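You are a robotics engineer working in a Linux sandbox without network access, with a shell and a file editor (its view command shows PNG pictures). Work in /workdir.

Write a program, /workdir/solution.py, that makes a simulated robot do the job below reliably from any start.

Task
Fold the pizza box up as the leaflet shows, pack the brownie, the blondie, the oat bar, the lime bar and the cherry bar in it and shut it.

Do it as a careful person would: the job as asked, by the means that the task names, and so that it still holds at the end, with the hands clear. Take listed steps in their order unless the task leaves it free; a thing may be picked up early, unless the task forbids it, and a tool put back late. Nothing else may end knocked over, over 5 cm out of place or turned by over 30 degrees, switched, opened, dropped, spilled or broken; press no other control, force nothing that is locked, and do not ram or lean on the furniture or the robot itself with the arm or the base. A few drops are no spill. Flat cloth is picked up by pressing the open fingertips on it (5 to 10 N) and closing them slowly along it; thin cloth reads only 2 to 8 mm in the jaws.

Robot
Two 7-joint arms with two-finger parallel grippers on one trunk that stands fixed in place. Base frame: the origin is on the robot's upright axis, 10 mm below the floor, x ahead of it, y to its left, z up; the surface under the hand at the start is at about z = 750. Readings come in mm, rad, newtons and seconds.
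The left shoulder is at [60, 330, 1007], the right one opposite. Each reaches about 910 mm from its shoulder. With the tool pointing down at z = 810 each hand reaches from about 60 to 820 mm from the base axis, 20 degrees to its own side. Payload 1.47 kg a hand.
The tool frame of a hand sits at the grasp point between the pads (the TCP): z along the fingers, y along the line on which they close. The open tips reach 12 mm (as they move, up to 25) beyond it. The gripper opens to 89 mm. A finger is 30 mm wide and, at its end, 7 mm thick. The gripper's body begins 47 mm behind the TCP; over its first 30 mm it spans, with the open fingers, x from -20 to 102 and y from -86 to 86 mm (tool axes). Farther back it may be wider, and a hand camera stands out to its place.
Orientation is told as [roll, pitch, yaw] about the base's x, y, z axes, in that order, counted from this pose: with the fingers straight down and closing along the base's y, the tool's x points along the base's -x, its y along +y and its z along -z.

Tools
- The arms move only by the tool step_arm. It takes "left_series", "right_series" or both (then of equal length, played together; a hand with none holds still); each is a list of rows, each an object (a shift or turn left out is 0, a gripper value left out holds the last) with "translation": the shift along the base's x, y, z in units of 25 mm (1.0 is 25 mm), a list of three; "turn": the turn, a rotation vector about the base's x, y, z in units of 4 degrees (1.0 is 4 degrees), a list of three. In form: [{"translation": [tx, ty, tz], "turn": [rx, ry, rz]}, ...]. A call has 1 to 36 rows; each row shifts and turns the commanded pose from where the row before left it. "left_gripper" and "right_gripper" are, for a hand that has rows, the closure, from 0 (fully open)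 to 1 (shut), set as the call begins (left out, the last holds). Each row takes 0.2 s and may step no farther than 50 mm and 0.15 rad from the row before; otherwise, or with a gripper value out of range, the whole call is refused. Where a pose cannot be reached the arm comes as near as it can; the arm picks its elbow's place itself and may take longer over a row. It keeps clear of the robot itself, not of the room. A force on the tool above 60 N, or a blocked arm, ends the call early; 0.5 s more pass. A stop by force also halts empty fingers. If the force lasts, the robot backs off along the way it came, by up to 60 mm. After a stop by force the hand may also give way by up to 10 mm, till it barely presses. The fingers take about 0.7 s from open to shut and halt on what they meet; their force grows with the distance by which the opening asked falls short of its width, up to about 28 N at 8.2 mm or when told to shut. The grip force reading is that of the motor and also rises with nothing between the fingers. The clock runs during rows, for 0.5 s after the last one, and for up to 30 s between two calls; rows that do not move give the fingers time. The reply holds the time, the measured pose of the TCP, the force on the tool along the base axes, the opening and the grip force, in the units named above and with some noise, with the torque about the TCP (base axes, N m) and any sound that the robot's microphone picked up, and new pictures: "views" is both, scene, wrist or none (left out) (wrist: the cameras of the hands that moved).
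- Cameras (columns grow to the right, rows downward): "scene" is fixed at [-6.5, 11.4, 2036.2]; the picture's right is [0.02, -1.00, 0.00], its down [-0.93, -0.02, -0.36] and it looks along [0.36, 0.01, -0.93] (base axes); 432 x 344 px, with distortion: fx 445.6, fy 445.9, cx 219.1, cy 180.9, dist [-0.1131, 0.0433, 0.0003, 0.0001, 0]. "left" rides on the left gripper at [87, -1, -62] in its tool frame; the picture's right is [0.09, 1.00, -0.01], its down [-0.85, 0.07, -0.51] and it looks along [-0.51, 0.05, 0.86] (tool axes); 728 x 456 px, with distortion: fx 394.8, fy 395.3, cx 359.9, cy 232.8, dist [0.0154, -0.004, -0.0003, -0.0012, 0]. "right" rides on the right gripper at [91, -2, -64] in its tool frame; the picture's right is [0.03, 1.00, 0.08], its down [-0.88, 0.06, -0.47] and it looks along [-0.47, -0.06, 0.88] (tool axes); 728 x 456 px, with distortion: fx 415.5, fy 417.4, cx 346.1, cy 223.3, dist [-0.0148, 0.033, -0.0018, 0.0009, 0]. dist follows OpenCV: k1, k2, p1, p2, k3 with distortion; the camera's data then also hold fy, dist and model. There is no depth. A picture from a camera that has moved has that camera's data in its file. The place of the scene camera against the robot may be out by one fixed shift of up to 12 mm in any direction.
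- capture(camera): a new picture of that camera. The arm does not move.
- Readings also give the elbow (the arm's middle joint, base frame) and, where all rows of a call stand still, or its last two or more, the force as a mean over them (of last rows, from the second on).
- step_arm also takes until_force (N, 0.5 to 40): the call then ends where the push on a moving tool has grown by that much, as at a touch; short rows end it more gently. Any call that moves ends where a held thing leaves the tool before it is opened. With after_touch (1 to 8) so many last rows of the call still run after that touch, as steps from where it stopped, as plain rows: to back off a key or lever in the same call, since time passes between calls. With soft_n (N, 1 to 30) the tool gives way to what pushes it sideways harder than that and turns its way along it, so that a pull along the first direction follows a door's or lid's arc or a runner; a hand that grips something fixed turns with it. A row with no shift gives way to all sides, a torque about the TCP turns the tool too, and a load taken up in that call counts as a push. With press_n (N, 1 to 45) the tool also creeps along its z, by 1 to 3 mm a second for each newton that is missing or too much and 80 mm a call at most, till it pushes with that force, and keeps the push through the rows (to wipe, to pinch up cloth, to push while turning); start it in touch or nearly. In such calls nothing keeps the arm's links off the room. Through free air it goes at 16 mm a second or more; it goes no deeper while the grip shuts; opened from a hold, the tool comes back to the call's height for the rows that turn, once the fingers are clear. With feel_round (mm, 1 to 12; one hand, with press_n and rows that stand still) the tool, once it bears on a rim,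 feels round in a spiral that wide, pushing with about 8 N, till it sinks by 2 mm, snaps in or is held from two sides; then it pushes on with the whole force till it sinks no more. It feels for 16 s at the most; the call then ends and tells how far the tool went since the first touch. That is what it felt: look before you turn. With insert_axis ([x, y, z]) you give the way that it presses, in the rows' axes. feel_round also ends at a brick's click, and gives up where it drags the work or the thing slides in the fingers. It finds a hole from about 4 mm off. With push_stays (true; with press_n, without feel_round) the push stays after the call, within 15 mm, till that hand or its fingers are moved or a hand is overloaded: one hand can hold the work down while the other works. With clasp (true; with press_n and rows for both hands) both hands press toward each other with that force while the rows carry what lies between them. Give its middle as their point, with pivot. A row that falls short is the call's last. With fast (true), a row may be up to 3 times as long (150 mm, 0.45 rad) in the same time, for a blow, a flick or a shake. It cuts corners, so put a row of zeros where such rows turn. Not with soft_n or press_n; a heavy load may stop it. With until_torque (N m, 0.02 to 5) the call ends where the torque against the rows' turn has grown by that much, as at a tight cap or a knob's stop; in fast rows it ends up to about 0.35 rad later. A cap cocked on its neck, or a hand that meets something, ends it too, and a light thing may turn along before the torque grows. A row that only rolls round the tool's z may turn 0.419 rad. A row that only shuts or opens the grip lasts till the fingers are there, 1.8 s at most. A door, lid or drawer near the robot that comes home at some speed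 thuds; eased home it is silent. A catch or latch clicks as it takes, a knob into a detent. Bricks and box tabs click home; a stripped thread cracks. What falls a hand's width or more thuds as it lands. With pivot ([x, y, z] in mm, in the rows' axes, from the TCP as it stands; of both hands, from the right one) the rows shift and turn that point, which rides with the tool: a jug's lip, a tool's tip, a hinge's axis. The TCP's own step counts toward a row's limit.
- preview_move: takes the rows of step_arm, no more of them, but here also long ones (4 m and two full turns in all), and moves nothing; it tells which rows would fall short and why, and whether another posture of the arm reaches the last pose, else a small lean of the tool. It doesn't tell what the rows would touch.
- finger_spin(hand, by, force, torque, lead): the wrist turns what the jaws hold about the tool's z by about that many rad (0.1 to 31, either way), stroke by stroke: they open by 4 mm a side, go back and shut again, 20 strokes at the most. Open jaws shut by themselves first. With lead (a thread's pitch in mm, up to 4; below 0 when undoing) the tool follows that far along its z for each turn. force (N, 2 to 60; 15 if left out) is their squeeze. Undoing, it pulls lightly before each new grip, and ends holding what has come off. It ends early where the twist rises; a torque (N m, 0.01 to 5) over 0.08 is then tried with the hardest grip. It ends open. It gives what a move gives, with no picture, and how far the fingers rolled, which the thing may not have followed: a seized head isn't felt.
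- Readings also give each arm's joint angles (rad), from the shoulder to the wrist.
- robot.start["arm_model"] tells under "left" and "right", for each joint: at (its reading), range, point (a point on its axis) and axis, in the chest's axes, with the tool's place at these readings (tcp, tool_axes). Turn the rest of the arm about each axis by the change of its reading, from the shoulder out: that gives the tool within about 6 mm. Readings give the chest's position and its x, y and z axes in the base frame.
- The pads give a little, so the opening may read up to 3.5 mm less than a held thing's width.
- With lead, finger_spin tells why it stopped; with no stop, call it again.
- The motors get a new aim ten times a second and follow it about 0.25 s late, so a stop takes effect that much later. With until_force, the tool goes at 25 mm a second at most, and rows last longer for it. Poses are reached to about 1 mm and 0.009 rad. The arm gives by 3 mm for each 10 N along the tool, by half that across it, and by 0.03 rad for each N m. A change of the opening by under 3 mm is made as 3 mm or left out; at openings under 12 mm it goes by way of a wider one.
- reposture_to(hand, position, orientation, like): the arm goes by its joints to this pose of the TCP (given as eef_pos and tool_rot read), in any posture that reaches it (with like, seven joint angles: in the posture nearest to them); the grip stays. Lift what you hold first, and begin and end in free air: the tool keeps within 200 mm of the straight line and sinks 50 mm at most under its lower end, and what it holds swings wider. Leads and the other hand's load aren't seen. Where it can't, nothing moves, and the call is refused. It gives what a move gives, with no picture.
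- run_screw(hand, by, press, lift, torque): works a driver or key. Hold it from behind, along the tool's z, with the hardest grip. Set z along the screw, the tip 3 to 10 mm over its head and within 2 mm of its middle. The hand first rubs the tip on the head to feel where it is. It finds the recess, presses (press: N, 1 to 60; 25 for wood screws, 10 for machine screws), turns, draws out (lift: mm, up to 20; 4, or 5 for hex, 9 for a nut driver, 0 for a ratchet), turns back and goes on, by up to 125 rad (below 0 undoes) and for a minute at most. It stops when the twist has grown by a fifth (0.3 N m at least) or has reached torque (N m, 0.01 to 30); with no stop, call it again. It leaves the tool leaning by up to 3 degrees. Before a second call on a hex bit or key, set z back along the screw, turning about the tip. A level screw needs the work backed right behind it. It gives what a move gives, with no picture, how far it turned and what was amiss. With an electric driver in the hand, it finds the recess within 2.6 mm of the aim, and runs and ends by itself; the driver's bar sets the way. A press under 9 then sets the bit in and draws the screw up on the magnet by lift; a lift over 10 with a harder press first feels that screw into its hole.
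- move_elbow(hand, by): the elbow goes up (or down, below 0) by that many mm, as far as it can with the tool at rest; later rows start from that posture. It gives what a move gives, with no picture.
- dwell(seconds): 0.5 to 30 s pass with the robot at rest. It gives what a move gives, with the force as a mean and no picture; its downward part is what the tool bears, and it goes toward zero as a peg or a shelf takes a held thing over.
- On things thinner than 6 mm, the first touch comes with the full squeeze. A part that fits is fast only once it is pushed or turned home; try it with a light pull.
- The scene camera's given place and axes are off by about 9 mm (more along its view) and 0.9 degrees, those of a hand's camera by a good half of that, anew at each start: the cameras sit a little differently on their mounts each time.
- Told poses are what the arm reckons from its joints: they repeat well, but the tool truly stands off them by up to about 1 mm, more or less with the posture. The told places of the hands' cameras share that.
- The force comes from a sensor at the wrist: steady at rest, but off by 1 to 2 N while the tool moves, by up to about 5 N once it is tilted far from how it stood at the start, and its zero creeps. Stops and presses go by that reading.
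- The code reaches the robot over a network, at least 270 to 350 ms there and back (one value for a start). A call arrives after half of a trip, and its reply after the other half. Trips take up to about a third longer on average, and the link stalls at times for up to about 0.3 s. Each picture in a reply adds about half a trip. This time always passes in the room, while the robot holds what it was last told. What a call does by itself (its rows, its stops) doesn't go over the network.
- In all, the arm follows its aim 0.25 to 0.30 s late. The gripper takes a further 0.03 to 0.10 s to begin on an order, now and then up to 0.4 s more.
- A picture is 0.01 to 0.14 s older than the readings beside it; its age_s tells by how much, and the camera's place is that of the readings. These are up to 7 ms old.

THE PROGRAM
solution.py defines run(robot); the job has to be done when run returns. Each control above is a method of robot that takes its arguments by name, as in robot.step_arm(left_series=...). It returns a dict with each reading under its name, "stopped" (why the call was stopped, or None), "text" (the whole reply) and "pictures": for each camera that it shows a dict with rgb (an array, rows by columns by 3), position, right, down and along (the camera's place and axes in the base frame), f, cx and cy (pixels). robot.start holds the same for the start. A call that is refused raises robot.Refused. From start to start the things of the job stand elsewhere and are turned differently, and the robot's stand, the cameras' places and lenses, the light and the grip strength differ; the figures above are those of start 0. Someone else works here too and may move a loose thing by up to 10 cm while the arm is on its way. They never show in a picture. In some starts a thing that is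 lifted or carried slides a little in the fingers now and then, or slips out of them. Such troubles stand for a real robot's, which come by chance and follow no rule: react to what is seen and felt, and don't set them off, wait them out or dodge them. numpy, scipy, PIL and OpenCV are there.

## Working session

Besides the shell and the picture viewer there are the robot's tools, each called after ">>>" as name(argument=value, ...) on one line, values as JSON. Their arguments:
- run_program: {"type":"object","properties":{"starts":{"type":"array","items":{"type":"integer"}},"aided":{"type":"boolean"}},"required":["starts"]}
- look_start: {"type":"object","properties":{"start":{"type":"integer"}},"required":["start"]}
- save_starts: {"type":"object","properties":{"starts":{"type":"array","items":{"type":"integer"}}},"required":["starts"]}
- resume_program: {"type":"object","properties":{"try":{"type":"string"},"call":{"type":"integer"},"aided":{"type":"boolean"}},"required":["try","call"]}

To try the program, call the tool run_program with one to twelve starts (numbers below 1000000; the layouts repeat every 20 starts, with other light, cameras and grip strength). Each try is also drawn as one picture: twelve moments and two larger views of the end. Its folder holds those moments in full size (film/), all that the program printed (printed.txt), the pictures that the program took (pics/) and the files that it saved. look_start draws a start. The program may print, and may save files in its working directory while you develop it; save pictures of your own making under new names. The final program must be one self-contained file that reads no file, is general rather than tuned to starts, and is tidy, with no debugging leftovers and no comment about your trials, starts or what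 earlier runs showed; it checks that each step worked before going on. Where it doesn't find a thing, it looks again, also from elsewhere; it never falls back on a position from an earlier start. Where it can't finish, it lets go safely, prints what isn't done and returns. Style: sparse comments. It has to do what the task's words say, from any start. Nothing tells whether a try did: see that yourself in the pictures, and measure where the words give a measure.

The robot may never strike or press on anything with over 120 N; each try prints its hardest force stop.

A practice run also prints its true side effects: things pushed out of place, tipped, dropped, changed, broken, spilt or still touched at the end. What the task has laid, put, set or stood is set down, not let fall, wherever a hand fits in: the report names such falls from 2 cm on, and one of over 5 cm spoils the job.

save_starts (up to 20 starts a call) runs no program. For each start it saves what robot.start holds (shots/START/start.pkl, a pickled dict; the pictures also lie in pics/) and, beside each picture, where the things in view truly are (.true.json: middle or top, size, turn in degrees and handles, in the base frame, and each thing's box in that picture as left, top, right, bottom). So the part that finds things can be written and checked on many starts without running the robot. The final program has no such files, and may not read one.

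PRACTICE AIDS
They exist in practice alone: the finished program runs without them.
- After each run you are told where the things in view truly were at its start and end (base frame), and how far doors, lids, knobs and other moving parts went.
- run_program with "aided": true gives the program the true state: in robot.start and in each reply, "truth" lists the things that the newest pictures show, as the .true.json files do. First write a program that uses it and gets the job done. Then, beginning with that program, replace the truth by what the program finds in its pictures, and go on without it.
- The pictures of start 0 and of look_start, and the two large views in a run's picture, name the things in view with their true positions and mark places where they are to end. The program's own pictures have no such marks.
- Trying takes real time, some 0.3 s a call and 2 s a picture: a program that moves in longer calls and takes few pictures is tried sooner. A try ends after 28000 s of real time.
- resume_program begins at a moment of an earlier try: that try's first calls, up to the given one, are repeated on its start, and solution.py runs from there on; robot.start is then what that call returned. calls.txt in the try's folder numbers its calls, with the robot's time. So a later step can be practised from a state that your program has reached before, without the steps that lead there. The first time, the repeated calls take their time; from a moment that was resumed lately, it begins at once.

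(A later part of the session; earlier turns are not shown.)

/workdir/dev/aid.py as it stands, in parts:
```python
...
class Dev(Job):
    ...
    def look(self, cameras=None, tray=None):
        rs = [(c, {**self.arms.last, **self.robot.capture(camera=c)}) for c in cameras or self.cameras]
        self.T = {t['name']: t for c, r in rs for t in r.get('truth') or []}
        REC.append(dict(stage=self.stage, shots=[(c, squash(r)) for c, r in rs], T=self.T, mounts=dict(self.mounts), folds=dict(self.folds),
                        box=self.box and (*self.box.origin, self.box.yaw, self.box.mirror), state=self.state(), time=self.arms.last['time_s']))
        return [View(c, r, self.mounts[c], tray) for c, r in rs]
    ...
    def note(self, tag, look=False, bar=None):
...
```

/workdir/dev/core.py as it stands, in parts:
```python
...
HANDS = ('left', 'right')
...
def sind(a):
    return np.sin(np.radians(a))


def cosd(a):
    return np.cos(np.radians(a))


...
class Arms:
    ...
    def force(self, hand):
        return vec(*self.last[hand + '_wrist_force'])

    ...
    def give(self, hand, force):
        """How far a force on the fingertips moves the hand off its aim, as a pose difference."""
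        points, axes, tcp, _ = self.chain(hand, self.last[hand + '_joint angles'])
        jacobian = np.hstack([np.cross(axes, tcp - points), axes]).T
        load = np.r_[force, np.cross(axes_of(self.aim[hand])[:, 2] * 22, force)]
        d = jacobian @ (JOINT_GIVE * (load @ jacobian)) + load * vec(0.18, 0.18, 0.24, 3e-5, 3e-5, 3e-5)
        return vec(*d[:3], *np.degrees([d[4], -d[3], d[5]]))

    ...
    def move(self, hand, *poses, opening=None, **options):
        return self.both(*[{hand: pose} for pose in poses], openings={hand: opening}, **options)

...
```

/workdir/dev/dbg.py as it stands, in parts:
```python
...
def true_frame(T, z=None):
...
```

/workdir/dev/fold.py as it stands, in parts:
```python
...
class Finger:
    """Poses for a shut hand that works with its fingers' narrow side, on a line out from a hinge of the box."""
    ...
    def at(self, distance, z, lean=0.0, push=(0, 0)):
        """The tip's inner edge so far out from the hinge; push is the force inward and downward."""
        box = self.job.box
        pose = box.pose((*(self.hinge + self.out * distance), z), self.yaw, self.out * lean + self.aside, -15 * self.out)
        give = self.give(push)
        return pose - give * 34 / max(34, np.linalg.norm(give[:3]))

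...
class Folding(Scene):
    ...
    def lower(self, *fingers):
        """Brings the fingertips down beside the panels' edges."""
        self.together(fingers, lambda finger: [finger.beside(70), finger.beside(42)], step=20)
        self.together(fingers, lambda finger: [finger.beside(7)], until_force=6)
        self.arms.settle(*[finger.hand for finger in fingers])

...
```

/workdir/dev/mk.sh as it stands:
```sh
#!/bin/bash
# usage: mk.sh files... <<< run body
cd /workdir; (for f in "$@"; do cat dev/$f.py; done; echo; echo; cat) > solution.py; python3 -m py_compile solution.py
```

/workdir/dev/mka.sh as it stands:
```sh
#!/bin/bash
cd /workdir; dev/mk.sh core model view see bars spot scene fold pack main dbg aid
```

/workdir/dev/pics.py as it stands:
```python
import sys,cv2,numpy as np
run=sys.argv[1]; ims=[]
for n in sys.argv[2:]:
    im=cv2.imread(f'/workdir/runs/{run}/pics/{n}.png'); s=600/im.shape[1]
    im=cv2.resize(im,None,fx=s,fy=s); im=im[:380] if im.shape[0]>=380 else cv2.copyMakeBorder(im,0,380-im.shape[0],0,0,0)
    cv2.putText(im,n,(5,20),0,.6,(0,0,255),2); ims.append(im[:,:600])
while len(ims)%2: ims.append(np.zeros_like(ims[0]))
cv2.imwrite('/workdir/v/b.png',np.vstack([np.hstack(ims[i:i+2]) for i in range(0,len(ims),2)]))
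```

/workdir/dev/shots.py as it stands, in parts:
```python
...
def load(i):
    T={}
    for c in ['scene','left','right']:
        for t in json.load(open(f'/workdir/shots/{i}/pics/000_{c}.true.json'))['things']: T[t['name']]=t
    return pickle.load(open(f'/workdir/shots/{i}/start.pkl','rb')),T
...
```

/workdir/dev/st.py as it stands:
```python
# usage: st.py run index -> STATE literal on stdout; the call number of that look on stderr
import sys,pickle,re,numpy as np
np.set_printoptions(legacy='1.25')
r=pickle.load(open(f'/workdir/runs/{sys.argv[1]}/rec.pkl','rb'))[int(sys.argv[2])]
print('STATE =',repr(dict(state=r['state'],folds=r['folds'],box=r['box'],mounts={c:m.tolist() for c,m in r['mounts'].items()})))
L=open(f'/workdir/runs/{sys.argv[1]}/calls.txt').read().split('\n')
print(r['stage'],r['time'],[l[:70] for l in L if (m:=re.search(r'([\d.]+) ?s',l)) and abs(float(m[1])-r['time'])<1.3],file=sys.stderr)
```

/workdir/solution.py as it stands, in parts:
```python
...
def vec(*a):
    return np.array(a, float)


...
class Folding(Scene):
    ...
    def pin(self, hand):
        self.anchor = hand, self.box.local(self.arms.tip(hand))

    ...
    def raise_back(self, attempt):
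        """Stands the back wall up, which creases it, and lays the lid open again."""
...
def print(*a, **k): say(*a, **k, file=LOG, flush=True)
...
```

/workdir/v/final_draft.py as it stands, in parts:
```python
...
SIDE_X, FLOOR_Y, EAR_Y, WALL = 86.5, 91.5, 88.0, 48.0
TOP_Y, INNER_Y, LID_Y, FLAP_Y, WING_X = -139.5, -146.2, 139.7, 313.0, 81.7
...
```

```bash
cd /workdir && sed -n 255,345p runs/113_start104/calls.txt | cut -c1-150; cat dev/scene.py
```

```text
255 588.1 s step_arm
256 590.4 s step_arm
257 592.1 s step_arm
258 594.9 s step_arm
259 595.2 s capture
260 595.7 s capture
261 596.1 s capture
262 602.2 s step_arm
263 605.7 s step_arm
264 610.3 s step_arm
265 614.0 s step_arm
266 615.0 s step_arm
267 617.9 s step_arm
268 620.6 s dwell
269 623.1 s step_arm
270 625.3 s step_arm
271 627.2 s step_arm
272 636.1 s step_arm
273 637.1 s step_arm
274 638.4 s reposture_to
275 639.9 s reposture_to
276 641.6 s step_arm
277 641.9 s capture
278 642.3 s capture
279 642.8 s capture
280 650.0 s step_arm
281 651.2 s step_arm
282 652.9 s step_arm
283 654.9 s step_arm
284 656.1 s step_arm
285 658.0 s step_arm
286 660.4 s step_arm
287 665.0 s step_arm
288 668.7 s step_arm
289 673.0 s dwell
290 677.0 s step_arm
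291 678.8 s step_arm
292 680.3 s step_arm
293 681.5 s step_arm
294 684.0 s step_arm
295 686.2 s step_arm
296 687.5 s step_arm
297 689.3 s step_arm
298 691.5 s step_arm
299 695.8 s step_arm
300 699.4 s step_arm
301 703.7 s dwell
302 707.0 s step_arm
303 709.4 s step_arm
304 713.7 s step_arm
305 715.1 s reposture_to
306 720.8 s step_arm
307 721.1 s capture
308 721.6 s capture
309 722.0 s capture
310 738.4 s step_arm
311 739.4 s step_arm
312 740.9 s reposture_to
313 742.3 s reposture_to
314 742.6 s capture
315 743.0 s capture
316 743.5 s capture
317 757.4 s step_arm
318 759.9 s step_arm
319 760.2 s capture
320 760.6 s capture
321 761.1 s capture
322 762.9 s step_arm
323 764.8 s step_arm
324 766.1 s step_arm
325 767.6 s step_arm
326 768.9 s step_arm
327 769.9 s step_arm
328 771.0 s step_arm
329 772.6 s step_arm
330 774.3 s step_arm
331 775.4 s step_arm
332 776.4 s step_arm
333 777.5 s step_arm
334 778.5 s step_arm
335 779.5 s step_arm
336 780.6 s step_arm
337 781.6 s step_arm
338 785.3 s step_arm
339 789.5 s step_arm
340 789.8 s capture
341 790.3 s capture
342 790.7 s capture
343 795.2 s step_arm
344 797.4 s step_arm
345 798.6 s step_arm


CAMERAS = HANDS + ('scene',)
SIGN = {'left': 1, 'right': -1}


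class Scene:
    """Finds the box and what stands round it, and keeps track of its place and folds."""

    def __init__(self, robot):
        self.robot, self.arms = robot, Arms(robot)
        self.mounts = dict.fromkeys(CAMERAS, AS_GIVEN)
        self.cameras, self.folds = CAMERAS, dict.fromkeys(PANELS, 0)
        self.box = self.slab = self.leaflet = self.goal = None
        self.front, self.rear, self.springy = 'right', 'left', ()

    def look(self, cameras=None, tray=None):
        return [View(camera, {**self.arms.last, **self.robot.capture(camera=camera)}, self.mounts[camera], tray)
                for camera in cameras or self.cameras]

    def withdraw(self):
        """Lets go and backs off the way the fingers point, the hand that holds the box down last."""
        a = self.arms
        for hand in sorted(HANDS, key=lambda h: a.force(h)[2]):
            here, opening = a.measured(hand), a.opening(hand)
            clear = here - np.r_[axes_of(here)[:, 2] * np.clip(900 - here[2], 0, 130), 0, 0, 0]
            with suppress(Failure):
                a.move(hand, here, opening=opening + 8 if opening > 10 else None, step=10)
            with suppress(Failure):
                a.move(hand, clear, vec(*clear[:2], max(clear[2], 1020), *clear[3:]), step=15)

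    def overview(self, attempt):
        a, (x, y) = self.arms, ((450, 0), (440, -110), (450, 110))[attempt % 3] if attempt else (330, 0)
        poses = {hand: vec(x, y + 170 * s, 1100, 12, 0, 0) for hand, s in SIGN.items()}
        if attempt:
            with suppress(Failure):
                a.both(poses)
        for hand in HANDS:
            a.reposture(hand, poses[hand])
        a.both(poses, openings=dict.fromkeys(HANDS, 0))

    def recover(self, attempt):
        self.withdraw()
        if self.goal:
            self.overview(attempt)
            self.locate(*self.springy)

    def find_blank(self, views):
        fits = []
        for mirror in (1, -1):
            mounts = dict.fromkeys(HANDS, AS_GIVEN)
            for view in views:
                view.correct(mounts[view.camera])
            fits.append(fit_box(views, guess_box(views, 742, mirror, {}), {}, reach=25, mounts=mounts, level=True))
        frame, _, outlines = max(fits, key=lambda fit: agreement(fit[2]))
        if agreement(outlines) < 0.65:
            raise Failure('the flat box is not to be seen')
        self.box = frame
        self.front, self.rear = HANDS[::-frame.mirror]

    def feel_table(self):
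        a, F, levels = self.arms, self.box, []
        for hand, y, yaw in ((self.front, -20, -270), (self.rear, 240, 270)):
            a.move(hand, F.pose((0, y, 150), yaw), F.pose((0, y, 30), yaw), step=25)
            if not a.move(hand, F.pose((0, y, -15), yaw), step=1.5, touch=True, until_force=3):
                raise Failure('the table is not where it was seen')
            levels.append(a.tip(hand)[2] - CARD + 0.3)
            a.move(hand, F.pose((0, y, 150), yaw))
        if np.ptp(levels) > 3:
            raise Failure('the hands felt the table at different heights')
        F.origin[2] = a.level = np.mean(levels)

    def survey(self, attempt):
        """Views the blank from four sides, which also shows how the cameras sit, and feels the table's height."""
        a = self.arms
        self.overview(attempt)
        *views, fixed = self.look(CAMERAS)
        self.find_blank(views)
        x, y = np.clip(self.box.world((0, 80, 0))[:2], (380, -100), (520, 100))
        for dx, dy, z, lean_x, lean_y, yaw in ((0, 200, 1060, 0, 8, 90), (50, 150, 1020, -8, 0, 180), (0, 200, 930, 0, 0, 270)):
            a.both({hand: vec(x + dx, y + dy * s, z, lean_x, lean_y * s, yaw * s) for hand, s in SIGN.items()})
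            views += self.look(HANDS)
        mounts = dict.fromkeys(HANDS, AS_GIVEN)
        self.box, _, outlines = fit_box(views, self.box, {}, reach=20, mounts=mounts, level=True)
        if min(agreement(outlines[:2]), agreement(outlines[-2:])) < 0.65:
            raise Failure('the box moved while it was viewed')
        self.feel_table()
        self.box = fit_box(views, self.box, {}, reach=8, mounts=mounts)[0]
        self.mounts.update(mounts)
        self.cameras = CAMERAS if self.align(fixed) else HANDS
        views = views[:6] + [fixed] * ('scene' in self.cameras)
        self.slab = find_slab(views, self.box)
        if self.slab.quality < 0.4:
            raise Failure('the slab is not to be seen')
        edge, self.leaflet = near_edge(views, self.box), leaflet_foot(views, self.slab)
        self.goal = work_place(self.box, edge, clutter(views, self.box, self.slab, edge),
                               [a.shoulder(self.front), a.shoulder(self.rear)])

    def align(self, view):
        """Finds how the fixed camera sits from where it sees the blank."""
        view.correct(AS_GIVEN)
        middle = (0, 80, 0)
        seen = guess_box([view], self.box.origin[2], self.box.mirror, {}).world(middle)
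        for shift in (np.zeros(3), view.axes @ (self.box.world(middle) - seen)):
            mounts = {view.camera: np.r_[shift, AS_GIVEN[3:]]}
            if agreement(fit_box([view], self.box, {}, reach=30, mounts=mounts, fixed=True)[2]) > 0.75:
                self.mounts.update(mounts)
                return True
        return False

    def locate(self, *names, doubt=0.0):
        """Looks where the box lies now and how the named panels stand."""
        views = self.look()
        box, folds, self.match = track_box(views, self.box, self.folds, names, doubt)
        if self.match < 0.3:
            raise Failure('the box is not to be seen')
        self.box, self.folds = box, folds
        return views

    def approach(self, station, *names):
        """Takes hands to the poses that station gives, again if the box turns out to lie elsewhere."""
        for _ in range(4):
            poses = station()
            self.arms.both(poses)
            views = self.locate(*names)
            if all(np.linalg.norm(pose[:3] - poses[hand][:3]) < 8 for hand, pose in station().items()):
                return views
        raise Failure('the box does not lie still')

    def expect(self, names, least, most=180):
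        for name in names:
            if not least <= self.folds[name] <= most:
                raise Failure(f'the {name} stands at {self.folds[name]:.0f} degrees')
```

```bash
cd /workdir && cat dev/aid.py; cat runs/113_start104/printed.txt; grep -n "wing up\|back \|lid down\|pry\|loaded" runs/114_start104/log.txt | cut -c1-200 | sed 's/  */ /g'
```

```text
import pickle, traceback
REC = []
say = print
LOG = open('log.txt', 'w')
def print(*a, **k): say(*a, **k, file=LOG, flush=True)
def squash(r):
    r = {k: v for k, v in r.items() if k not in ('text', 'arm_model')}
    r['pictures'] = {c: dict(p, rgb=cv2.imencode('.png', p['rgb'])[1]) for c, p in r['pictures'].items()}
    return r

HEARD = []
class Spy:
    def __init__(self, robot): self.r = robot
    def __getattr__(self, k):
        f = getattr(self.r, k)
        if k not in ('step_arm', 'dwell', 'reposture_to'): return f
        def g(**kw):
            r = f(**kw); HEARD.extend(l for l in r['text'].split('\n') if 'heard' in l)
            if r['left_elbow'][1] > 368: HEARD.append('ELBOW %d' % r['left_elbow'][1])
            return r
        return g

class Dev(Job):
    def __init__(self, robot): super().__init__(Spy(robot))
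    cheat = False; stage = ''; T = {}; quiet = ()
    def look(self, cameras=None, tray=None):
        rs = [(c, {**self.arms.last, **self.robot.capture(camera=c)}) for c in cameras or self.cameras]
        self.T = {t['name']: t for c, r in rs for t in r.get('truth') or []}
        REC.append(dict(stage=self.stage, shots=[(c, squash(r)) for c, r in rs], T=self.T, mounts=dict(self.mounts), folds=dict(self.folds),
                        box=self.box and (*self.box.origin, self.box.yaw, self.box.mirror), state=self.state(), time=self.arms.last['time_s']))
        return [View(c, r, self.mounts[c], tray) for c, r in rs]
    def state(self):
        f = lambda F: F and (*F.origin, F.yaw, F.mirror)
        b = lambda B: B and (*B.place, B.frame.yaw, tuple(B.size))
        return dict(goal=f(self.goal), leaflet=f(self.leaflet), slab=b(self.slab), packed=[b(x) for x in self.packed], cameras=self.cameras, springy=self.springy)
    def locate(self, *free, **kw):
        before, folds = self.box, dict(self.folds)
        try: out = super().locate(*free, **kw)
        except Failure: print('  L%d lost %.2f' % (len(REC) - 1, self.match)); raise
        finally: REC[-1]['free'] = free
        G = true_frame(self.T, self.box.origin[2])
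        print('  L%d t=%.0f ok %.2f' % (len(REC) - 1, self.arms.last['time_s'], self.match), 'moved %.1f' % apart(before, self.box),
              G and 'err %s %.1f' % (G.local(self.box.origin)[:2], self.box.yaw - G.yaw), self.changes(), *['%s:%.0f' % (''.join(w[0] for w in n.split()), self.folds[n]) for n in free + ('lid',) * ('back' in free) + ('back',) * ('lid' in free)])
        self.seen = dict(self.folds)
        if self.cheat:
            self.folds = folds
            if G and apart(G, self.box) > 3: self.box = G
        return out
    def truly(self, *names):
        print('  seen', {n: round(self.seen[n], 1) for n in names})
        return [self.told[dict(back='bw', lid='lid')[n]] for n in names]
    told = {}
    def changes(self):
        now = {s: self.T['pizza box ' + n]['now'] for n, s in SHORT.items() if 'pizza box ' + n in self.T}
        new = {s: v for s, v in now.items() if abs(v - self.told.get(s, 0)) > 1.5}
        self.told = {**self.told, **new}
        return ' '.join('%s=%.0f' % kv for kv in new.items())
    def note(self, tag, look=False, bar=None):
        a, F = self.arms, self.box
        if look: self.look()
        elif bar is None and not tag.startswith('grip') and 'truth' in self.robot.start: self.T = truth(self.robot, [self.front if tag in ('nudged', 'raised', 'over', 'low', 'home', 'latched', 'half', 'in', 'gape 6', 'away') else self.rear])
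        if bar is not None:
            T = [t for n, t in self.T.items() if not n.startswith('pizza')]
            t = min(T, key=lambda t: np.linalg.norm(bar.place[:2] - t['centre'][:2])) if T else None
            print(' ', tag, F.local(bar.place), 'q %.2f' % bar.quality, t and (t['name'], bar.place[:2] - t['centre'][:2], round(wrap(bar.frame.yaw - t['yaw'], 90)), bar.size[::2] - t['size'][::2]))
        elif tag == 'nudged' and self.T: G = true_frame(self.T); print('  nudged', G and (G.local(F.origin)[:2], round(F.yaw - G.yaw, 1)))
        elif tag.startswith('grip'): print('  ', tag, end='')
        else: print(' ', tag, *['%s F%s' % (F.local(a.tip(h)), np.int32(np.round(a.force(h) @ F.axes))) for h in (self.front, self.rear) if F.local(a.tip(h))[2] < 85 or np.linalg.norm(a.force(h)) > 2.5], self.changes(), HEARD[:] or ''); HEARD.clear()

def dev_run(job, first=0, last=99, tries=None):
    for title, step in STEPS[first:last + 1]:
        for attempt in range(tries or ATTEMPTS):
            job.stage = step; print(step, attempt or '')
            try:
                if attempt: job.recover(attempt)
                job.make_room()
                getattr(job, step)(attempt)
                if step == 'survey' and job.T:
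                    G = true_frame(job.T); print('  err', G.local(job.box.origin), job.cameras, 'slab', job.slab.place, job.slab.size, round(job.slab.quality, 2), 'goal', job.goal.origin, job.goal.yaw, 'leaflet', job.leaflet.origin[0], job.leaflet.yaw)
                break
            except Exception as e:
                say('FAILED', step, attempt, repr(e)[:110]); print('FAILED', repr(e)[:150], [(f.name, f.lineno) for f in traceback.extract_tb(e.__traceback__)][1:-2], [l[:400] for l in job.arms.last['text'].split('\n') if 'reach' in l]); job.note('failed', True)
                if not isinstance(e, (Failure, job.robot.Refused)): attempt = 99; break
        else: attempt = 99
        if attempt == 99: say('GAVE UP'); job.withdraw(); break
    else: say('DONE')
    pickle.dump(REC, open('rec.pkl', 'wb'))


def restore(robot, r):
    j = Dev(robot); a = j.arms; s = r['state']
    a.aim = {h: a.aim[h] - a.give(h, a.force(h)) for h in HANDS}
    j.mounts = {c: vec(*m, 0, 0)[:8] for c, m in r['mounts'].items()}; j.folds = dict(r['folds']); j.box = Frame(*r['box'])
    j.front, j.rear = HANDS[::-j.box.mirror]; a.level = j.box.origin[2]
    j.springy = s.get('springy', ())
    j.goal, j.leaflet, j.slab, j.cameras = Frame(*s.get('goal', r['box'])), Frame(*s['leaflet']), Block(*s['slab']), s['cameras']
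    for b in s['packed']: j.count_in(Block(*b))
    return j

pack bar 4: stopped in row 5 (left hand): the held thing left the tool; the commanded pose is now the measured one
shut the lid: the finger missed the hinge of the lid
shut the lid: the finger missed the hinge of the lid
shut the lid: the finger missed the hinge of the lid
shut the lid: the finger missed the hinge of the lid
shut the lid: the finger missed the hinge of the lid
Not done: shut the lid
7: loaded [ 0.4 -1.5] [-149.5 -0.2 -0.1] F[-38 0 0] [149.2 0.8 0.1] F[37 0 5] 
8: pry [-145.3 1.7 21. ] F[0 0 0] [147.6 -1.1 21.5] F[0 0 1] Ls=23 Rs=18 
24: loaded [-0.4 -1.8] [ -0.2 -207.7 0.4] F[ -1 -23 4] [-1.5 50.9 4.1] F[ 2 8 46] 
25: pry [ 1.7 -204.2 19.2] F[0 0 0] [-1.7 51.1 4.1] F[ 0 -2 48] wt=3 iw=21 
48: loaded [ 0.5 -1.1] [-137.3 239.5 -1.1] F[-37 -1 1] [136.6 240.5 0.2] F[35 0 4] 
49: pry [-133.2 242.1 18.1] F[0 1 0] [136.4 239.2 16.9] F[ 1 -1 1] Lw=23 Rw=19 
51:raise_back 
53: wing up [ 23.5 -45.7 3.3] F[-2 1 40] lid=16 Rw=21 
55: back [ 23.7 -45.1 3.3] F[-1 1 40] bw=91 lid=26 fl=2 
56: lid down [ 23.8 -45.2 3.3] F[-2 1 40] [ 0.8 288.1 34. ] F[0 0 0] lid=4 Rw=19 
```

```bash
cd /workdir; sed -n 205,258p runs/113_start104/calls.txt | cut -c1-150 | paste - - - ; cat dev/res.sh; for r in runs/11[24]_start*; do echo $r $(grep "wing up" $r/log.txt | sed 's/.*\] //') "|" $(grep "^  back " $r/log.txt | sed 's/.*\] //') "|" $(grep -A1 "wing up" $r/log.txt | tail -1| sed 's/.*\] //'); done
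```

```text
205 473.4 s step_arm	206 475.0 s step_arm	207 476.1 s step_arm
208 476.4 s capture	209 476.8 s capture	210 477.3 s capture
211 484.5 s step_arm	212 484.8 s capture	213 485.3 s capture
214 485.7 s capture	215 497.2 s step_arm	216 498.3 s step_arm
217 498.6 s capture	218 499.0 s capture	219 499.5 s capture
220 501.1 s step_arm	221 503.4 s step_arm	222 504.9 s step_arm
223 506.5 s step_arm	224 507.7 s step_arm	225 509.2 s step_arm
226 510.6 s step_arm	227 510.9 s capture	228 511.4 s capture
229 511.8 s capture	230 518.0 s step_arm	231 519.3 s reposture_to
232 521.3 s reposture_to	233 527.0 s step_arm	234 527.3 s capture
235 527.7 s capture	236 528.2 s capture	237 530.0 s step_arm
238 531.6 s step_arm	239 533.6 s step_arm	240 534.9 s step_arm
241 537.3 s step_arm	242 539.7 s step_arm	243 543.8 s step_arm
244 548.9 s step_arm	245 553.3 s step_arm	246 555.1 s step_arm
247 555.4 s capture	248 555.8 s capture	249 556.3 s capture
250 563.0 s step_arm	251 567.4 s step_arm	252 574.9 s step_arm
253 579.8 s step_arm	254 582.0 s step_arm	255 588.1 s step_arm
256 590.4 s step_arm	257 592.1 s step_arm	258 594.9 s step_arm
#!/bin/bash
# usage: res.sh RUN look first [last] (0 survey 1 crease_sides 2 sides 3 ears 4 crease_front 5 lock 6 crease_wings 7 back 8 flap 9 wings 10-14 bars 15 shut)
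cd /workdir
(python3 dev/st.py $1 $2; echo "def run(robot): dev_run(restore(robot, STATE), $3, ${4:-99})") | dev/mka.sh
runs/112_start13 lid=19 | bw=91 lid=25 fl=2 | -0.1 bw=7 b:10 l:0
runs/112_start21 lid=16 | bw=91 lid=25 fl=2 | 0.2 bw=7 b:9 l:0
runs/112_start32 lid=19 | bw=91 lid=26 fl=2 | -0.1 bw=7 b:10 l:1
runs/112_start42 lid=16 Rw=21 | bw=91 lid=26 fl=2 | -0.1 bw=8 b:7 l:8
runs/112_start5 lid=21 | bw=87 lid=30 fl=2 | 0.1 bw=6 lid=6 b:8 l:3
runs/112_start59 lid=19 | bw=90 lid=26 fl=2 | 0.1 bw=6 b:9 l:2
runs/114_start101 lid=18 Rw=21 | bw=91 lid=25 fl=2 | 0.2 bw=7 b:9 l:2
runs/114_start104 lid=16 Rw=21 | bw=91 lid=26 fl=2 | -0.0 bw=7 b:9 l:0
runs/114_start106 lid=19 | bw=91 lid=25 fl=2 | -0.2 bw=6 b:7 l:3
```

```bash
cd /workdir && python3 dev/pics.py 113_start104 227_left 247_left 248_right 259_left; cat dev/dbg.py | head -60; grep -n "def likeliest" -A32 dev/see.py
```

```text
np.set_printoptions(precision=1, suppress=True, linewidth=200)
PIV = {'back wall': (0, 91.5), 'front wall': (0, -91.5), 'left side': (-86.5, 0), 'right side': (86.5, 0)}
PIV2 = {'lid': (0, 139.7), 'lid flap': (0, 313), 'left lid wing': (-81.7, 226.5), 'right lid wing': (81.7, 226.5)}
SHORT = {'left side': 'Ls', 'right side': 'Rs', 'left front ear': 'Lfe', 'right front ear': 'Rfe', 'left back ear': 'Lbe', 'right back ear': 'Rbe', 'front wall': 'fw', 'wall top': 'wt',
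         'inner wall': 'iw', 'back wall': 'bw', 'lid': 'lid', 'left lid wing': 'Lw', 'right lid wing': 'Rw', 'lid flap': 'fl'}

def truth(robot, cams=('scene',)):
    T = {}
    for c in cams:
        for t in robot.capture(camera=c).get('truth') or []: T[t['name']] = t
    return T

def angles(T):
    return ' '.join('%s=%.1f' % (s, T['pizza box ' + n]['now']) for n, s in SHORT.items() if 'pizza box ' + n in T and abs(T['pizza box ' + n]['now']) > .7)

def true_frame(T, z=None):
    A = []; B = []
    if 'pizza box' in T: A.append((0, 0)); B.append(T['pizza box']['centre'][:2])
    piv = dict(PIV)
    if abs(T.get('pizza box back wall', {}).get('now', 9)) < 2 and abs(T.get('pizza box lid', {}).get('now', 9)) < 2: piv.update(PIV2)
    for n, q in piv.items():
        if 'pizza box ' + n in T: A.append(q); B.append(T['pizza box ' + n]['pivot'][:2])
    if len(A) < 2: return None
    A = np.array(A, float); B = np.array(B, float)
    a = (A - A.mean(0)) @ [1, 1j]; b = (B - B.mean(0)) @ [1, 1j]
    w = np.angle((b * a.conj()).sum())
    c = B.mean(0) @ [1, 1j] - np.exp(1j * w) * (A.mean(0) @ [1, 1j])
    w = np.degrees(w)
    return Frame(c.real, c.imag, T['pizza box']['foot_top_z'][0] if z is None else z, wrap(w, 180), 1 if abs(w) < 90 else -1)

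def preview(a, hand, *poses):
    rows = []; here = a.aim[hand]
    for pose in poses:
        n = int(abs(pose[5] - here[5]) // 90 + 1)
        for p in [here + (pose - here) * i / n for i in range(1, n + 1)]:
            rows.append({'translation': ((p[:3] - here[:3]) / 25).tolist(), 'turn': (Rotation.from_matrix(axes_of(p) @ axes_of(here).T).as_rotvec(degrees=True) / 4).tolist()}); here = p
    return a.robot.preview_move(**{hand + '_series': rows})

98:def likeliest(views, frame, folds, name):
99-    """The folds, with that state of the named panel which the views bear out best."""
100-    def merit(option):
101-        state = {**folds, **option}
102-        return (sum(Outline(view, frame, state).evidence(frame, state) for view in views)
103-                - sum(abs(angle - folds[name]) for name, angle in option.items()) / 40)
104-
105-    names, states = STATES.get(name, ([name], product(range(0, 111, 10))))
106-    return {**folds, **max([{}] + [dict(zip(names, state)) for state in states], key=merit)}
107-
108-
109-def track_box(views, frame, folds, names, doubt=0.0):
110-    """Fits the box and the named folds near frame, or farther off if it fits badly. Returns the agreement too."""
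111-    def refit(box, state, reach=12.0):
112-        for _ in range(2 if names else 1):
113-            for name in names:
114-                state = likeliest(views, box, state, name)
115-            box, state, outlines = fit_box(views, box, state, free, reach)
116-        return box, state, agreement(outlines)
117-
118-    free = sorted({*names, *(('back', 'lid') if {'back', 'lid'} & {*names} else ())})
119-    near = refit(frame, folds)
120-    if apart(near[0], frame) > 8:
121-        unmoved = refit(frame, folds, 3.0)
122-        near = unmoved if unmoved[2] > near[2] - 0.03 - doubt else near
123-    if near[2] > 0.62:
124-        return near
125-    guess = guess_box(views, frame.origin[2], frame.mirror, folds, np.linalg.norm(TABLE - frame.origin[:2], axis=-1) < 170)
126-    far = refit(fit_box(views, guess, folds, reach=25)[0], folds)
127-    return far if far[2] > max(0.5, near[2] + 0.08 + doubt) else near
128-
129-
130-def contrast_across(views, start, end, across):[ WARN:0@0.010] global loadsave.cpp:275 findDecoder imread_('/workdir/runs/113_start104/pics/227_left.png'): can't open/read file: check file path/integrity
Traceback (most recent call last):
  File "/workdir/dev/pics.py", line 4, in <module>
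    im=cv2.imread(f'/workdir/runs/{run}/pics/{n}.png'); s=600/im.shape[1]
                                                              ^^^^^^^^
AttributeError: 'NoneType' object has no attribute 'shape'
```

View /workdir/v/b.png

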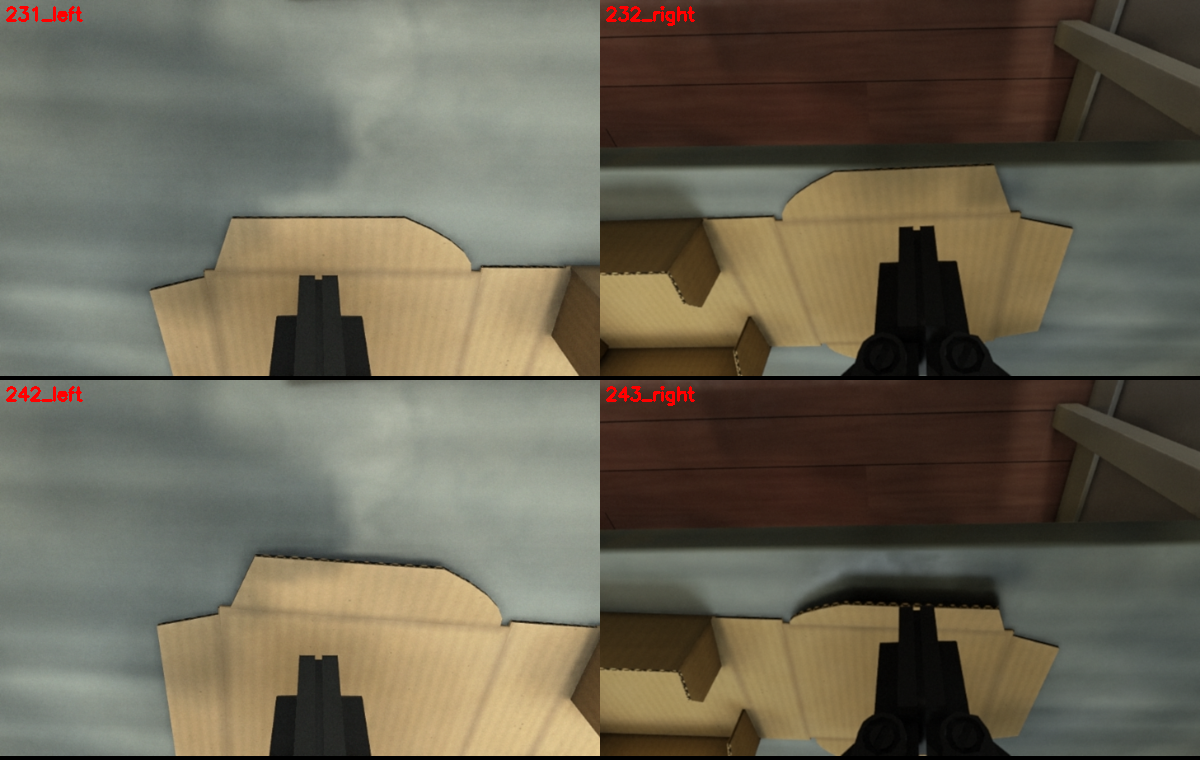

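```bash
cd /workdir && cat > dev/at_wing.txt <<'E'
def run(robot):
    j = Dev(robot); a = j.arms
    a.aim = {h: a.aim[h] - a.give(h, a.force(h)) for h in HANDS}
    j.look(); j.box = true_frame(j.T); a.level = j.box.origin[2]
    j.folds.update({'near side': 92, 'far side': 92, 'front': 90, 'top': 90, 'inner': 90, 'near wing': 22, 'far wing': 12,
                    'near back ear': 95, 'far back ear': 95, 'near front ear': 90, 'far front ear': 90})
    j.note('start', True)
    x = WING_X + 27.5 * cosd(12)
    back = Finger(j, j.rear, (x, FLOOR_Y), (0, 1), 270, 210, (4, 0))
    j.lower(back)
    a.move(j.rear, back.at(213, 1.5, 3), back.at(204, 2, 4), back.at(201, 6, 12), back.at(198, 11, 20), back.at(195, 17, 22), step=2)
    j.note('under', True)
    for t in (10, 20, 30, 42, 30, 20, 10):
        a.move(j.rear, back.at(195 * cosd(t), 180 * sind(t), 22), step=10)
        j.note('t%d' % t, True)
    a.move(j.rear, back.at(230, 25, 22), back.at(280, 70, 10), step=15)
    j.note('free', True)
E
dev/mka.sh < dev/at_wing.txt; ls runs/113_start104/pics | sed -n 40,75p | paste - - - - - -
```

```text
053_right.png	054_scene.json	054_scene.png	065_left.json	065_left.png	066_right.json
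066_right.png	067_scene.json	067_scene.png	071_left.json	071_left.png	072_right.json
072_right.png	073_scene.json	073_scene.png	109_left.json	109_left.png	110_right.json
110_right.png	111_scene.json	111_scene.png	114_left.json	114_left.png	115_right.json
115_right.png	116_scene.json	116_scene.png	158_left.json	158_left.png	159_right.json
159_right.png	160_scene.json	160_scene.png	170_left.json	170_left.png	171_right.json
```

>>> resume_program(try="113_start104", call=240, aided=true)

```text
start 104: the program ran to its end; ended at 573 s after 44 calls; force stops 0; side effects: bake box is still touched; picture: runs/119_start104/film.png
truly, at the start (base frame, mm): pizza box middle [467.0, -139.0, 741.0], turned 6.0 degrees; brownie middle [702.0, 136.0, 762.0], turned -11.0 degrees; pizza box inside top [467.0, -137.0, 742.0], turned 6.0 degrees; blondie middle [706.0, -161.0, 762.0], turned -38.0 degrees; oat bar middle [693.0, -96.0, 762.0], turned 16.0 degrees; lime bar middle [695.0, -16.0, 762.0], turned 156.0 degrees; cherry bar middle [703.0, 58.0, 762.0], turned 120.0 degrees; pizza box left front ear middle [370.0, -267.0, 741.0], turned to -0.0 degrees (shut 90.0, open 0.0); pizza box front wall middle [480.0, -254.0, 741.0], turned to -0.0 degrees (shut 90.0, open 0.0); pizza box left side middle [357.0, -150.0, 741.0], turned to 0.0 degrees (shut 90.0, open 0.0); pizza box wall top middle [482.0, -281.0, 741.0], turned to -0.0 degrees (shut 90.0, open 0.0); pizza box inner wall middle [485.0, -308.0, 741.0], turned to 0.0 degrees (shut 90.0, open 0.0); pizza box left lid wing middle [343.0, 79.0, 741.0], turned to 0.0 degrees (shut 90.0, open 0.0); pizza box lid middle [443.0, 86.0, 741.0], turned to 0.0 degrees (shut 90.0, open 0.0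); pizza box lid flap middle [432.0, 192.0, 741.0], turned to 0.0 degrees (shut 90.0, open 0.0); pizza box right front ear middle [590.0, -244.0, 741.0], turned to -0.0 degrees (shut 90.0, open 0.0)
truly, at the end (base frame, mm): pizza box middle [420.0, -45.0, 741.0], turned 2.0 degrees; brownie middle [702.0, 136.0, 762.0], turned -11.0 degrees; pizza box inside top [420.0, -43.0, 742.0], turned 2.0 degrees; blondie middle [706.0, -161.0, 762.0], turned -38.0 degrees; oat bar middle [693.0, -96.0, 762.0], turned 16.0 degrees; lime bar middle [695.0, -16.0, 762.0], turned 156.0 degrees; cherry bar middle [703.0, 58.0, 762.0], turned 120.0 degrees; pizza box inner wall middle [423.0, -129.0, 765.0], turned to 85.2 degrees (shut 90.0, open 0.0); pizza box front wall middle [423.0, -137.0, 765.0], turned to 89.4 degrees (shut 90.0, open 0.0); pizza box wall top middle [423.0, -133.0, 789.0], turned to 94.0 degrees (shut 90.0, open 0.0); pizza box right side middle [506.0, -42.0, 765.0], turned to 91.4 degrees (shut 90.0, open 0.0); pizza box left side middle [334.0, -48.0, 765.0], turned to 91.1 degrees (shut 90.0, open 0.0); pizza box right back ear middle [477.0, 44.0, 764.0], turned to 93.6 degrees (shut 90.0, open 0.0); pizza box lid flap middle [410.0, 286.0, 769.0], turned to 0.1 degrees (shut 90.0, open 0.0); pizza box left back ear middle [358.0, 37.0, 764.0], turned to 98.5 degrees (shut 90.0, open 0.0); pizza box back wall middle [417.0, 71.0, 744.0], turned to 7.6 degrees (shut 90.0, open 0.0)
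truly, parts that move: pizza box left front ear turns from 90 (shut) to 0 (open) degrees: -0 at the start, -78.9 to 172 on the way, 89.6 at the end; pizza box front wall turns from 90 (shut) to 0 (open) degrees: -0 at the start, -0 to 91.3 on the way, 89.4 at the end; pizza box left side turns from 90 (shut) to 0 (open) degrees: 0 at the start, 0 to 161.4 on the way, 91.1 at the end; pizza box wall top turns from 90 (shut) to 0 (open) degrees: -0 at the start, -0 to 95.1 on the way, 94 at the end; pizza box inner wall turns from 90 (shut) to 0 (open) degrees: 0 at the start, 0 to 108.8 on the way, 85.2 at the end; pizza box left lid wing turns from 90 (shut) to 0 (open) degrees: 0 at the start, 0 to 24.1 on the way, 24.1 at the end; pizza box lid turns from 90 (shut) to 0 (open) degrees: 0 at the start, 0 to 14.6 on the way, 1.2 at the end; pizza box lid flap turns from 90 (shut) to 0 (open) degrees: 0 at the start, 0 to 0.1 on the way, 0.1 at the end
```

```bash
cd /workdir && cat runs/119_start104/log.txt | cut -c1-200 | sed 's/  */ /g'; ls runs/113_start104/pics/*.png | sed 's/.*\///' | awk -F_ '$1>235 && $1<300' | paste -s; cat dev/unaided.py
```

```text
 start [ 24.4 -44.9 4. ] F[-2 0 42] Ls=91 Rs=91 Lbe=99 Rbe=94 fw=89 wt=94 iw=85 Rw=10 
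 under [ 24.4 -45. 4. ] F[-2 0 43] [110.8 308. 10.9] F[ 3 10 1] lid=4 Rw=13 
 t10 [ 24.4 -45.1 4. ] F[-2 0 42] [110.6 303.4 26.4] F[4 8 2] lid=8 
 t20 [ 24.4 -45.2 4. ] F[-3 0 43] [108.2 289. 55.7] F[1 2 0] lid=11 Rw=16 
 t30 [ 24.4 -45.3 4. ] F[-3 0 42] [108.2 274.3 83.7] F[2 1 0] lid=14 
 t42 [ 24.4 -45.3 4. ] F[-3 1 43] 
 t30 [ 24.4 -45.3 4. ] F[-3 0 43] [107.9 274.4 83. ] F[1 1 0] lid=8 
 t20 [ 24.4 -45.3 4. ] F[-2 1 42] [108.1 288.8 54.9] F[1 0 0] lid=4 
 t10 [ 24.5 -45.3 4. ] F[-2 0 43] [107.7 297.2 24.2] F[0 1 0] lid=1 
 free [ 24.5 -45.3 4. ] F[-3 0 44] [108.3 386.1 66.8] F[0 0 0] bw=8 
242_left.png	243_right.png	244_scene.png	246_left.png	247_right.png	248_scene.png	251_left.png	252_right.png	253_scene.png	261_left.png	262_right.png	263_scene.png	268_left.png	269_right.png	270_scene.png	281_left.png	282_right.png	283_scene.png	294_left.png	295_right.png	296_scene.png
# views from an unaided run's pics; mounts from a dev run of the same start
exec(open('/workdir/dev/lab.py').read())
import json
def pic_views(run, n, ref):
    out={}; reading={}
    for c,s in ref['shots']:
        if c=='scene': continue
        k=n+('left','right').index(c); p=json.load(open(f'/workdir/runs/{run}/pics/{k:03d}_{c}.json')); p['rgb']=cv2.imread(f'/workdir/runs/{run}/pics/{k:03d}_{c}.png')[:,:,::-1]
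        q=s['pictures'][c]; A=lambda p: np.array([p[k] for k in ('right','down','along')]).T
        M=A(p)@A(q).T; Rt=Rotation.from_matrix(M)*Rotation.from_euler('xyz',s[c+'_tool_rot'])
        reading.update({c+'_tool_rot':Rt.as_euler('xyz'),c+'_eef_pos':vec(*p['position'])+M@(vec(*s[c+'_eef_pos'])-q['position']),c+'_opening':0})
        out[c]=p
    reading['pictures']=out
    return [View(c,reading,ref['mounts'][c]) for c in out]
```

```bash
cd /workdir && python3 dev/pics.py 113_start104 251_left 261_left 262_right 268_left 269_right 281_left; cat > dev/at_back.txt <<'E'
class After(Dev):
    def regroup(self, *a): pass
    def press(self, *a): self.pin(self.front)
    def lift_by_wing(self): self.folds.update(back=8)
    first = True
    def approach(self, *a):
        if self.first: self.first = False; return
        return super().approach(*a)

def run(robot):
    j = After(robot); a = j.arms
    a.aim = {h: a.aim[h] - a.give(h, a.force(h)) for h in HANDS}
    j.look(); j.box = true_frame(j.T); a.level = j.box.origin[2]
    j.mounts = {c: vec(*m) for c, m in STATE['mounts'].items()}
    j.folds.update({'near side': 92, 'far side': 92, 'front': 90, 'top': 90, 'inner': 90, 'near wing': 22, 'far wing': 12,
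                    'near back ear': 95, 'far back ear': 95, 'near front ear': 90, 'far front ear': 90})
    j.note('start', True)
    try: j.raise_back(0)
    except Failure as e: print(e)
    j.note('end', True)
E
(python3 dev/st.py 114_start104 12; cat dev/at_back.txt) | dev/mka.sh; grep -n "^STATE" solution.py | cut -c1-300
```

```text
449:STATES = {
1828:STATE = {'state': {'goal': (420.0, -44.0, 739.8250161850038, 2.0, 1), 'leaflet': (782.0816769356453, 0.0, 0.0, -3.0, 1), 'slab': (698.0816769356453, -6.465991664776147, 751.8250161850038, 2.1291111229807242, (71.06052323207234, 430.83051124625695, 0.0)), 'packed': [], 'cameras': ('left', 'rightcrease_front 335.5 ['146 335.5 s step_arm', '147 335.8 s capture', '148 336.3 s capture', '149 336.7 s capture']
```

View /workdir/v/b.png

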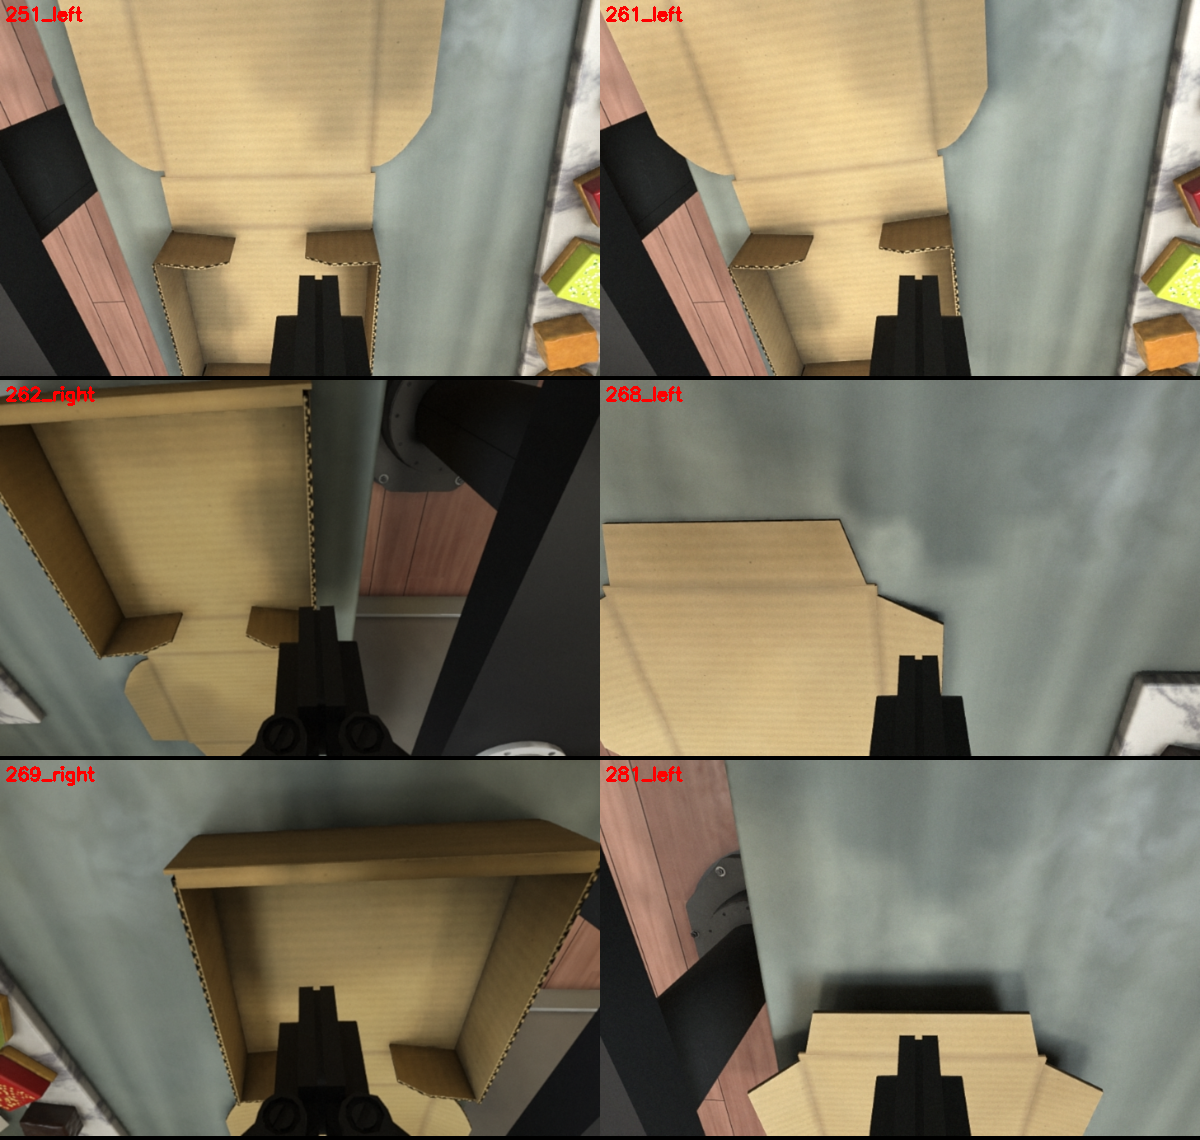

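>>> resume_program(try="113_start104", call=246, aided=true)

```text
start 104: the program ran to its end; ended at 602 s after 27 calls; force stops 0; side effects: none; picture: runs/120_start104/film.png
truly, at the start (base frame, mm): pizza box middle [467.0, -139.0, 741.0], turned 6.0 degrees; brownie middle [702.0, 136.0, 762.0], turned -11.0 degrees; pizza box inside top [467.0, -137.0, 742.0], turned 6.0 degrees; blondie middle [706.0, -161.0, 762.0], turned -38.0 degrees; oat bar middle [693.0, -96.0, 762.0], turned 16.0 degrees; lime bar middle [695.0, -16.0, 762.0], turned 156.0 degrees; cherry bar middle [703.0, 58.0, 762.0], turned 120.0 degrees; pizza box left front ear middle [370.0, -267.0, 741.0], turned to -0.0 degrees (shut 90.0, open 0.0); pizza box front wall middle [480.0, -254.0, 741.0], turned to -0.0 degrees (shut 90.0, open 0.0); pizza box left side middle [357.0, -150.0, 741.0], turned to 0.0 degrees (shut 90.0, open 0.0); pizza box wall top middle [482.0, -281.0, 741.0], turned to -0.0 degrees (shut 90.0, open 0.0); pizza box inner wall middle [485.0, -308.0, 741.0], turned to 0.0 degrees (shut 90.0, open 0.0); pizza box left lid wing middle [343.0, 79.0, 741.0], turned to 0.0 degrees (shut 90.0, open 0.0); pizza box lid middle [443.0, 86.0, 741.0], turned to 0.0 degrees (shut 90.0, open 0.0); pizza box lid flap middle [432.0, 192.0, 741.0], turned to 0.0 degrees (shut 90.0, open 0.0); pizza box right front ear middle [590.0, -244.0, 741.0], turned to -0.0 degrees (shut 90.0, open 0.0)
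truly, at the end (base frame, mm): pizza box middle [421.0, -45.0, 741.0], turned 2.0 degrees; brownie middle [702.0, 136.0, 762.0], turned -11.0 degrees; pizza box inside top [421.0, -43.0, 742.0], turned 2.0 degrees; blondie middle [706.0, -161.0, 762.0], turned -38.0 degrees; oat bar middle [693.0, -96.0, 762.0], turned 16.0 degrees; lime bar middle [695.0, -16.0, 762.0], turned 156.0 degrees; cherry bar middle [703.0, 58.0, 762.0], turned 120.0 degrees; pizza box wall top middle [423.0, -133.0, 789.0], turned to 94.0 degrees (shut 90.0, open 0.0); pizza box lid flap middle [411.0, 281.0, 790.0], turned to 1.4 degrees (shut 90.0, open 0.0); pizza box inner wall middle [423.0, -129.0, 765.0], turned to 85.2 degrees (shut 90.0, open 0.0); pizza box front wall middle [424.0, -136.0, 765.0], turned to 89.4 degrees (shut 90.0, open 0.0); pizza box right side middle [507.0, -42.0, 765.0], turned to 91.4 degrees (shut 90.0, open 0.0); pizza box lid middle [414.0, 179.0, 763.0], turned to 14.7 degrees (shut 90.0, open 0.0); pizza box left side middle [335.0, -47.0, 765.0], turned to 91.1 degrees (shut 90.0, open 0.0); pizza box left lid wing middle [315.0, 177.0, 771.0], turned to 24.1 degrees (shut 90.0, open 0.0); pizza box right lid wing middle [514.0, 184.0, 768.0], turned to 14.2 degrees (shut 90.0, open 0.0)
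truly, parts that move: pizza box left front ear turns from 90 (shut) to 0 (open) degrees: -0 at the start, -0 to -0 on the way, -0 at the end; pizza box front wall turns from 90 (shut) to 0 (open) degrees: -0 at the start, -0 to 89.4 on the way, 89.4 at the end; pizza box left side turns from 90 (shut) to 0 (open) degrees: 0 at the start, 0 to 91.1 on the way, 91.1 at the end; pizza box wall top turns from 90 (shut) to 0 (open) degrees: -0 at the start, -0 to 94 on the way, 94 at the end; pizza box inner wall turns from 90 (shut) to 0 (open) degrees: 0 at the start, 0 to 85.2 on the way, 85.2 at the end; pizza box left lid wing turns from 90 (shut) to 0 (open) degrees: 0 at the start, 0 to 24.1 on the way, 24.1 at the end; pizza box lid turns from 90 (shut) to 0 (open) degrees: 0 at the start, 0 to 111.7 on the way, 14.7 at the end; pizza box lid flap turns from 90 (shut) to 0 (open) degrees: 0 at the start, 0 to 1.4 on the way, 1.4 at the end
```

```bash
cd /workdir && cat runs/120_start104/log.txt | cut -c1-200 | sed 's/  */ /g'; python3 - <<'E'
exec(open('/workdir/dev/unaided.py').read())
import json
for n in ('261_left','268_left','281_left'):
    p=json.load(open(f'/workdir/runs/113_start104/pics/{n}.json')); print(n,p['position'])
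E
ls runs/113_start104
```

```text
 start [ 24.3 -44.9 4. ] F[-2 0 43] Ls=91 Rs=91 Lbe=99 Rbe=94 fw=89 wt=94 iw=85 
 L2 t=559 ok 0.82 moved 3.0 err [0.4 2.6] 0.1 b:3 l:5
 back [ 23.9 -47.5 4. ] F[-2 0 42] lid=112 
 rest 33 8 [ 23.9 -47.5 4. ] F[-2 1 42] 
 lid down [ 24. -47.5 4. ] F[-2 0 42] [ -0. 289. 34.7] F[0 0 1] lid=10 Lw=24 Rw=14 
 end lid=15 
261_left [493.7, 207.8, 998.2]
268_left [518.0, 376.0, 915.9]
281_left [409.7, 441.4, 946.5]
calls.txt
film
film.png
pics
printed.txt
solution.py
```

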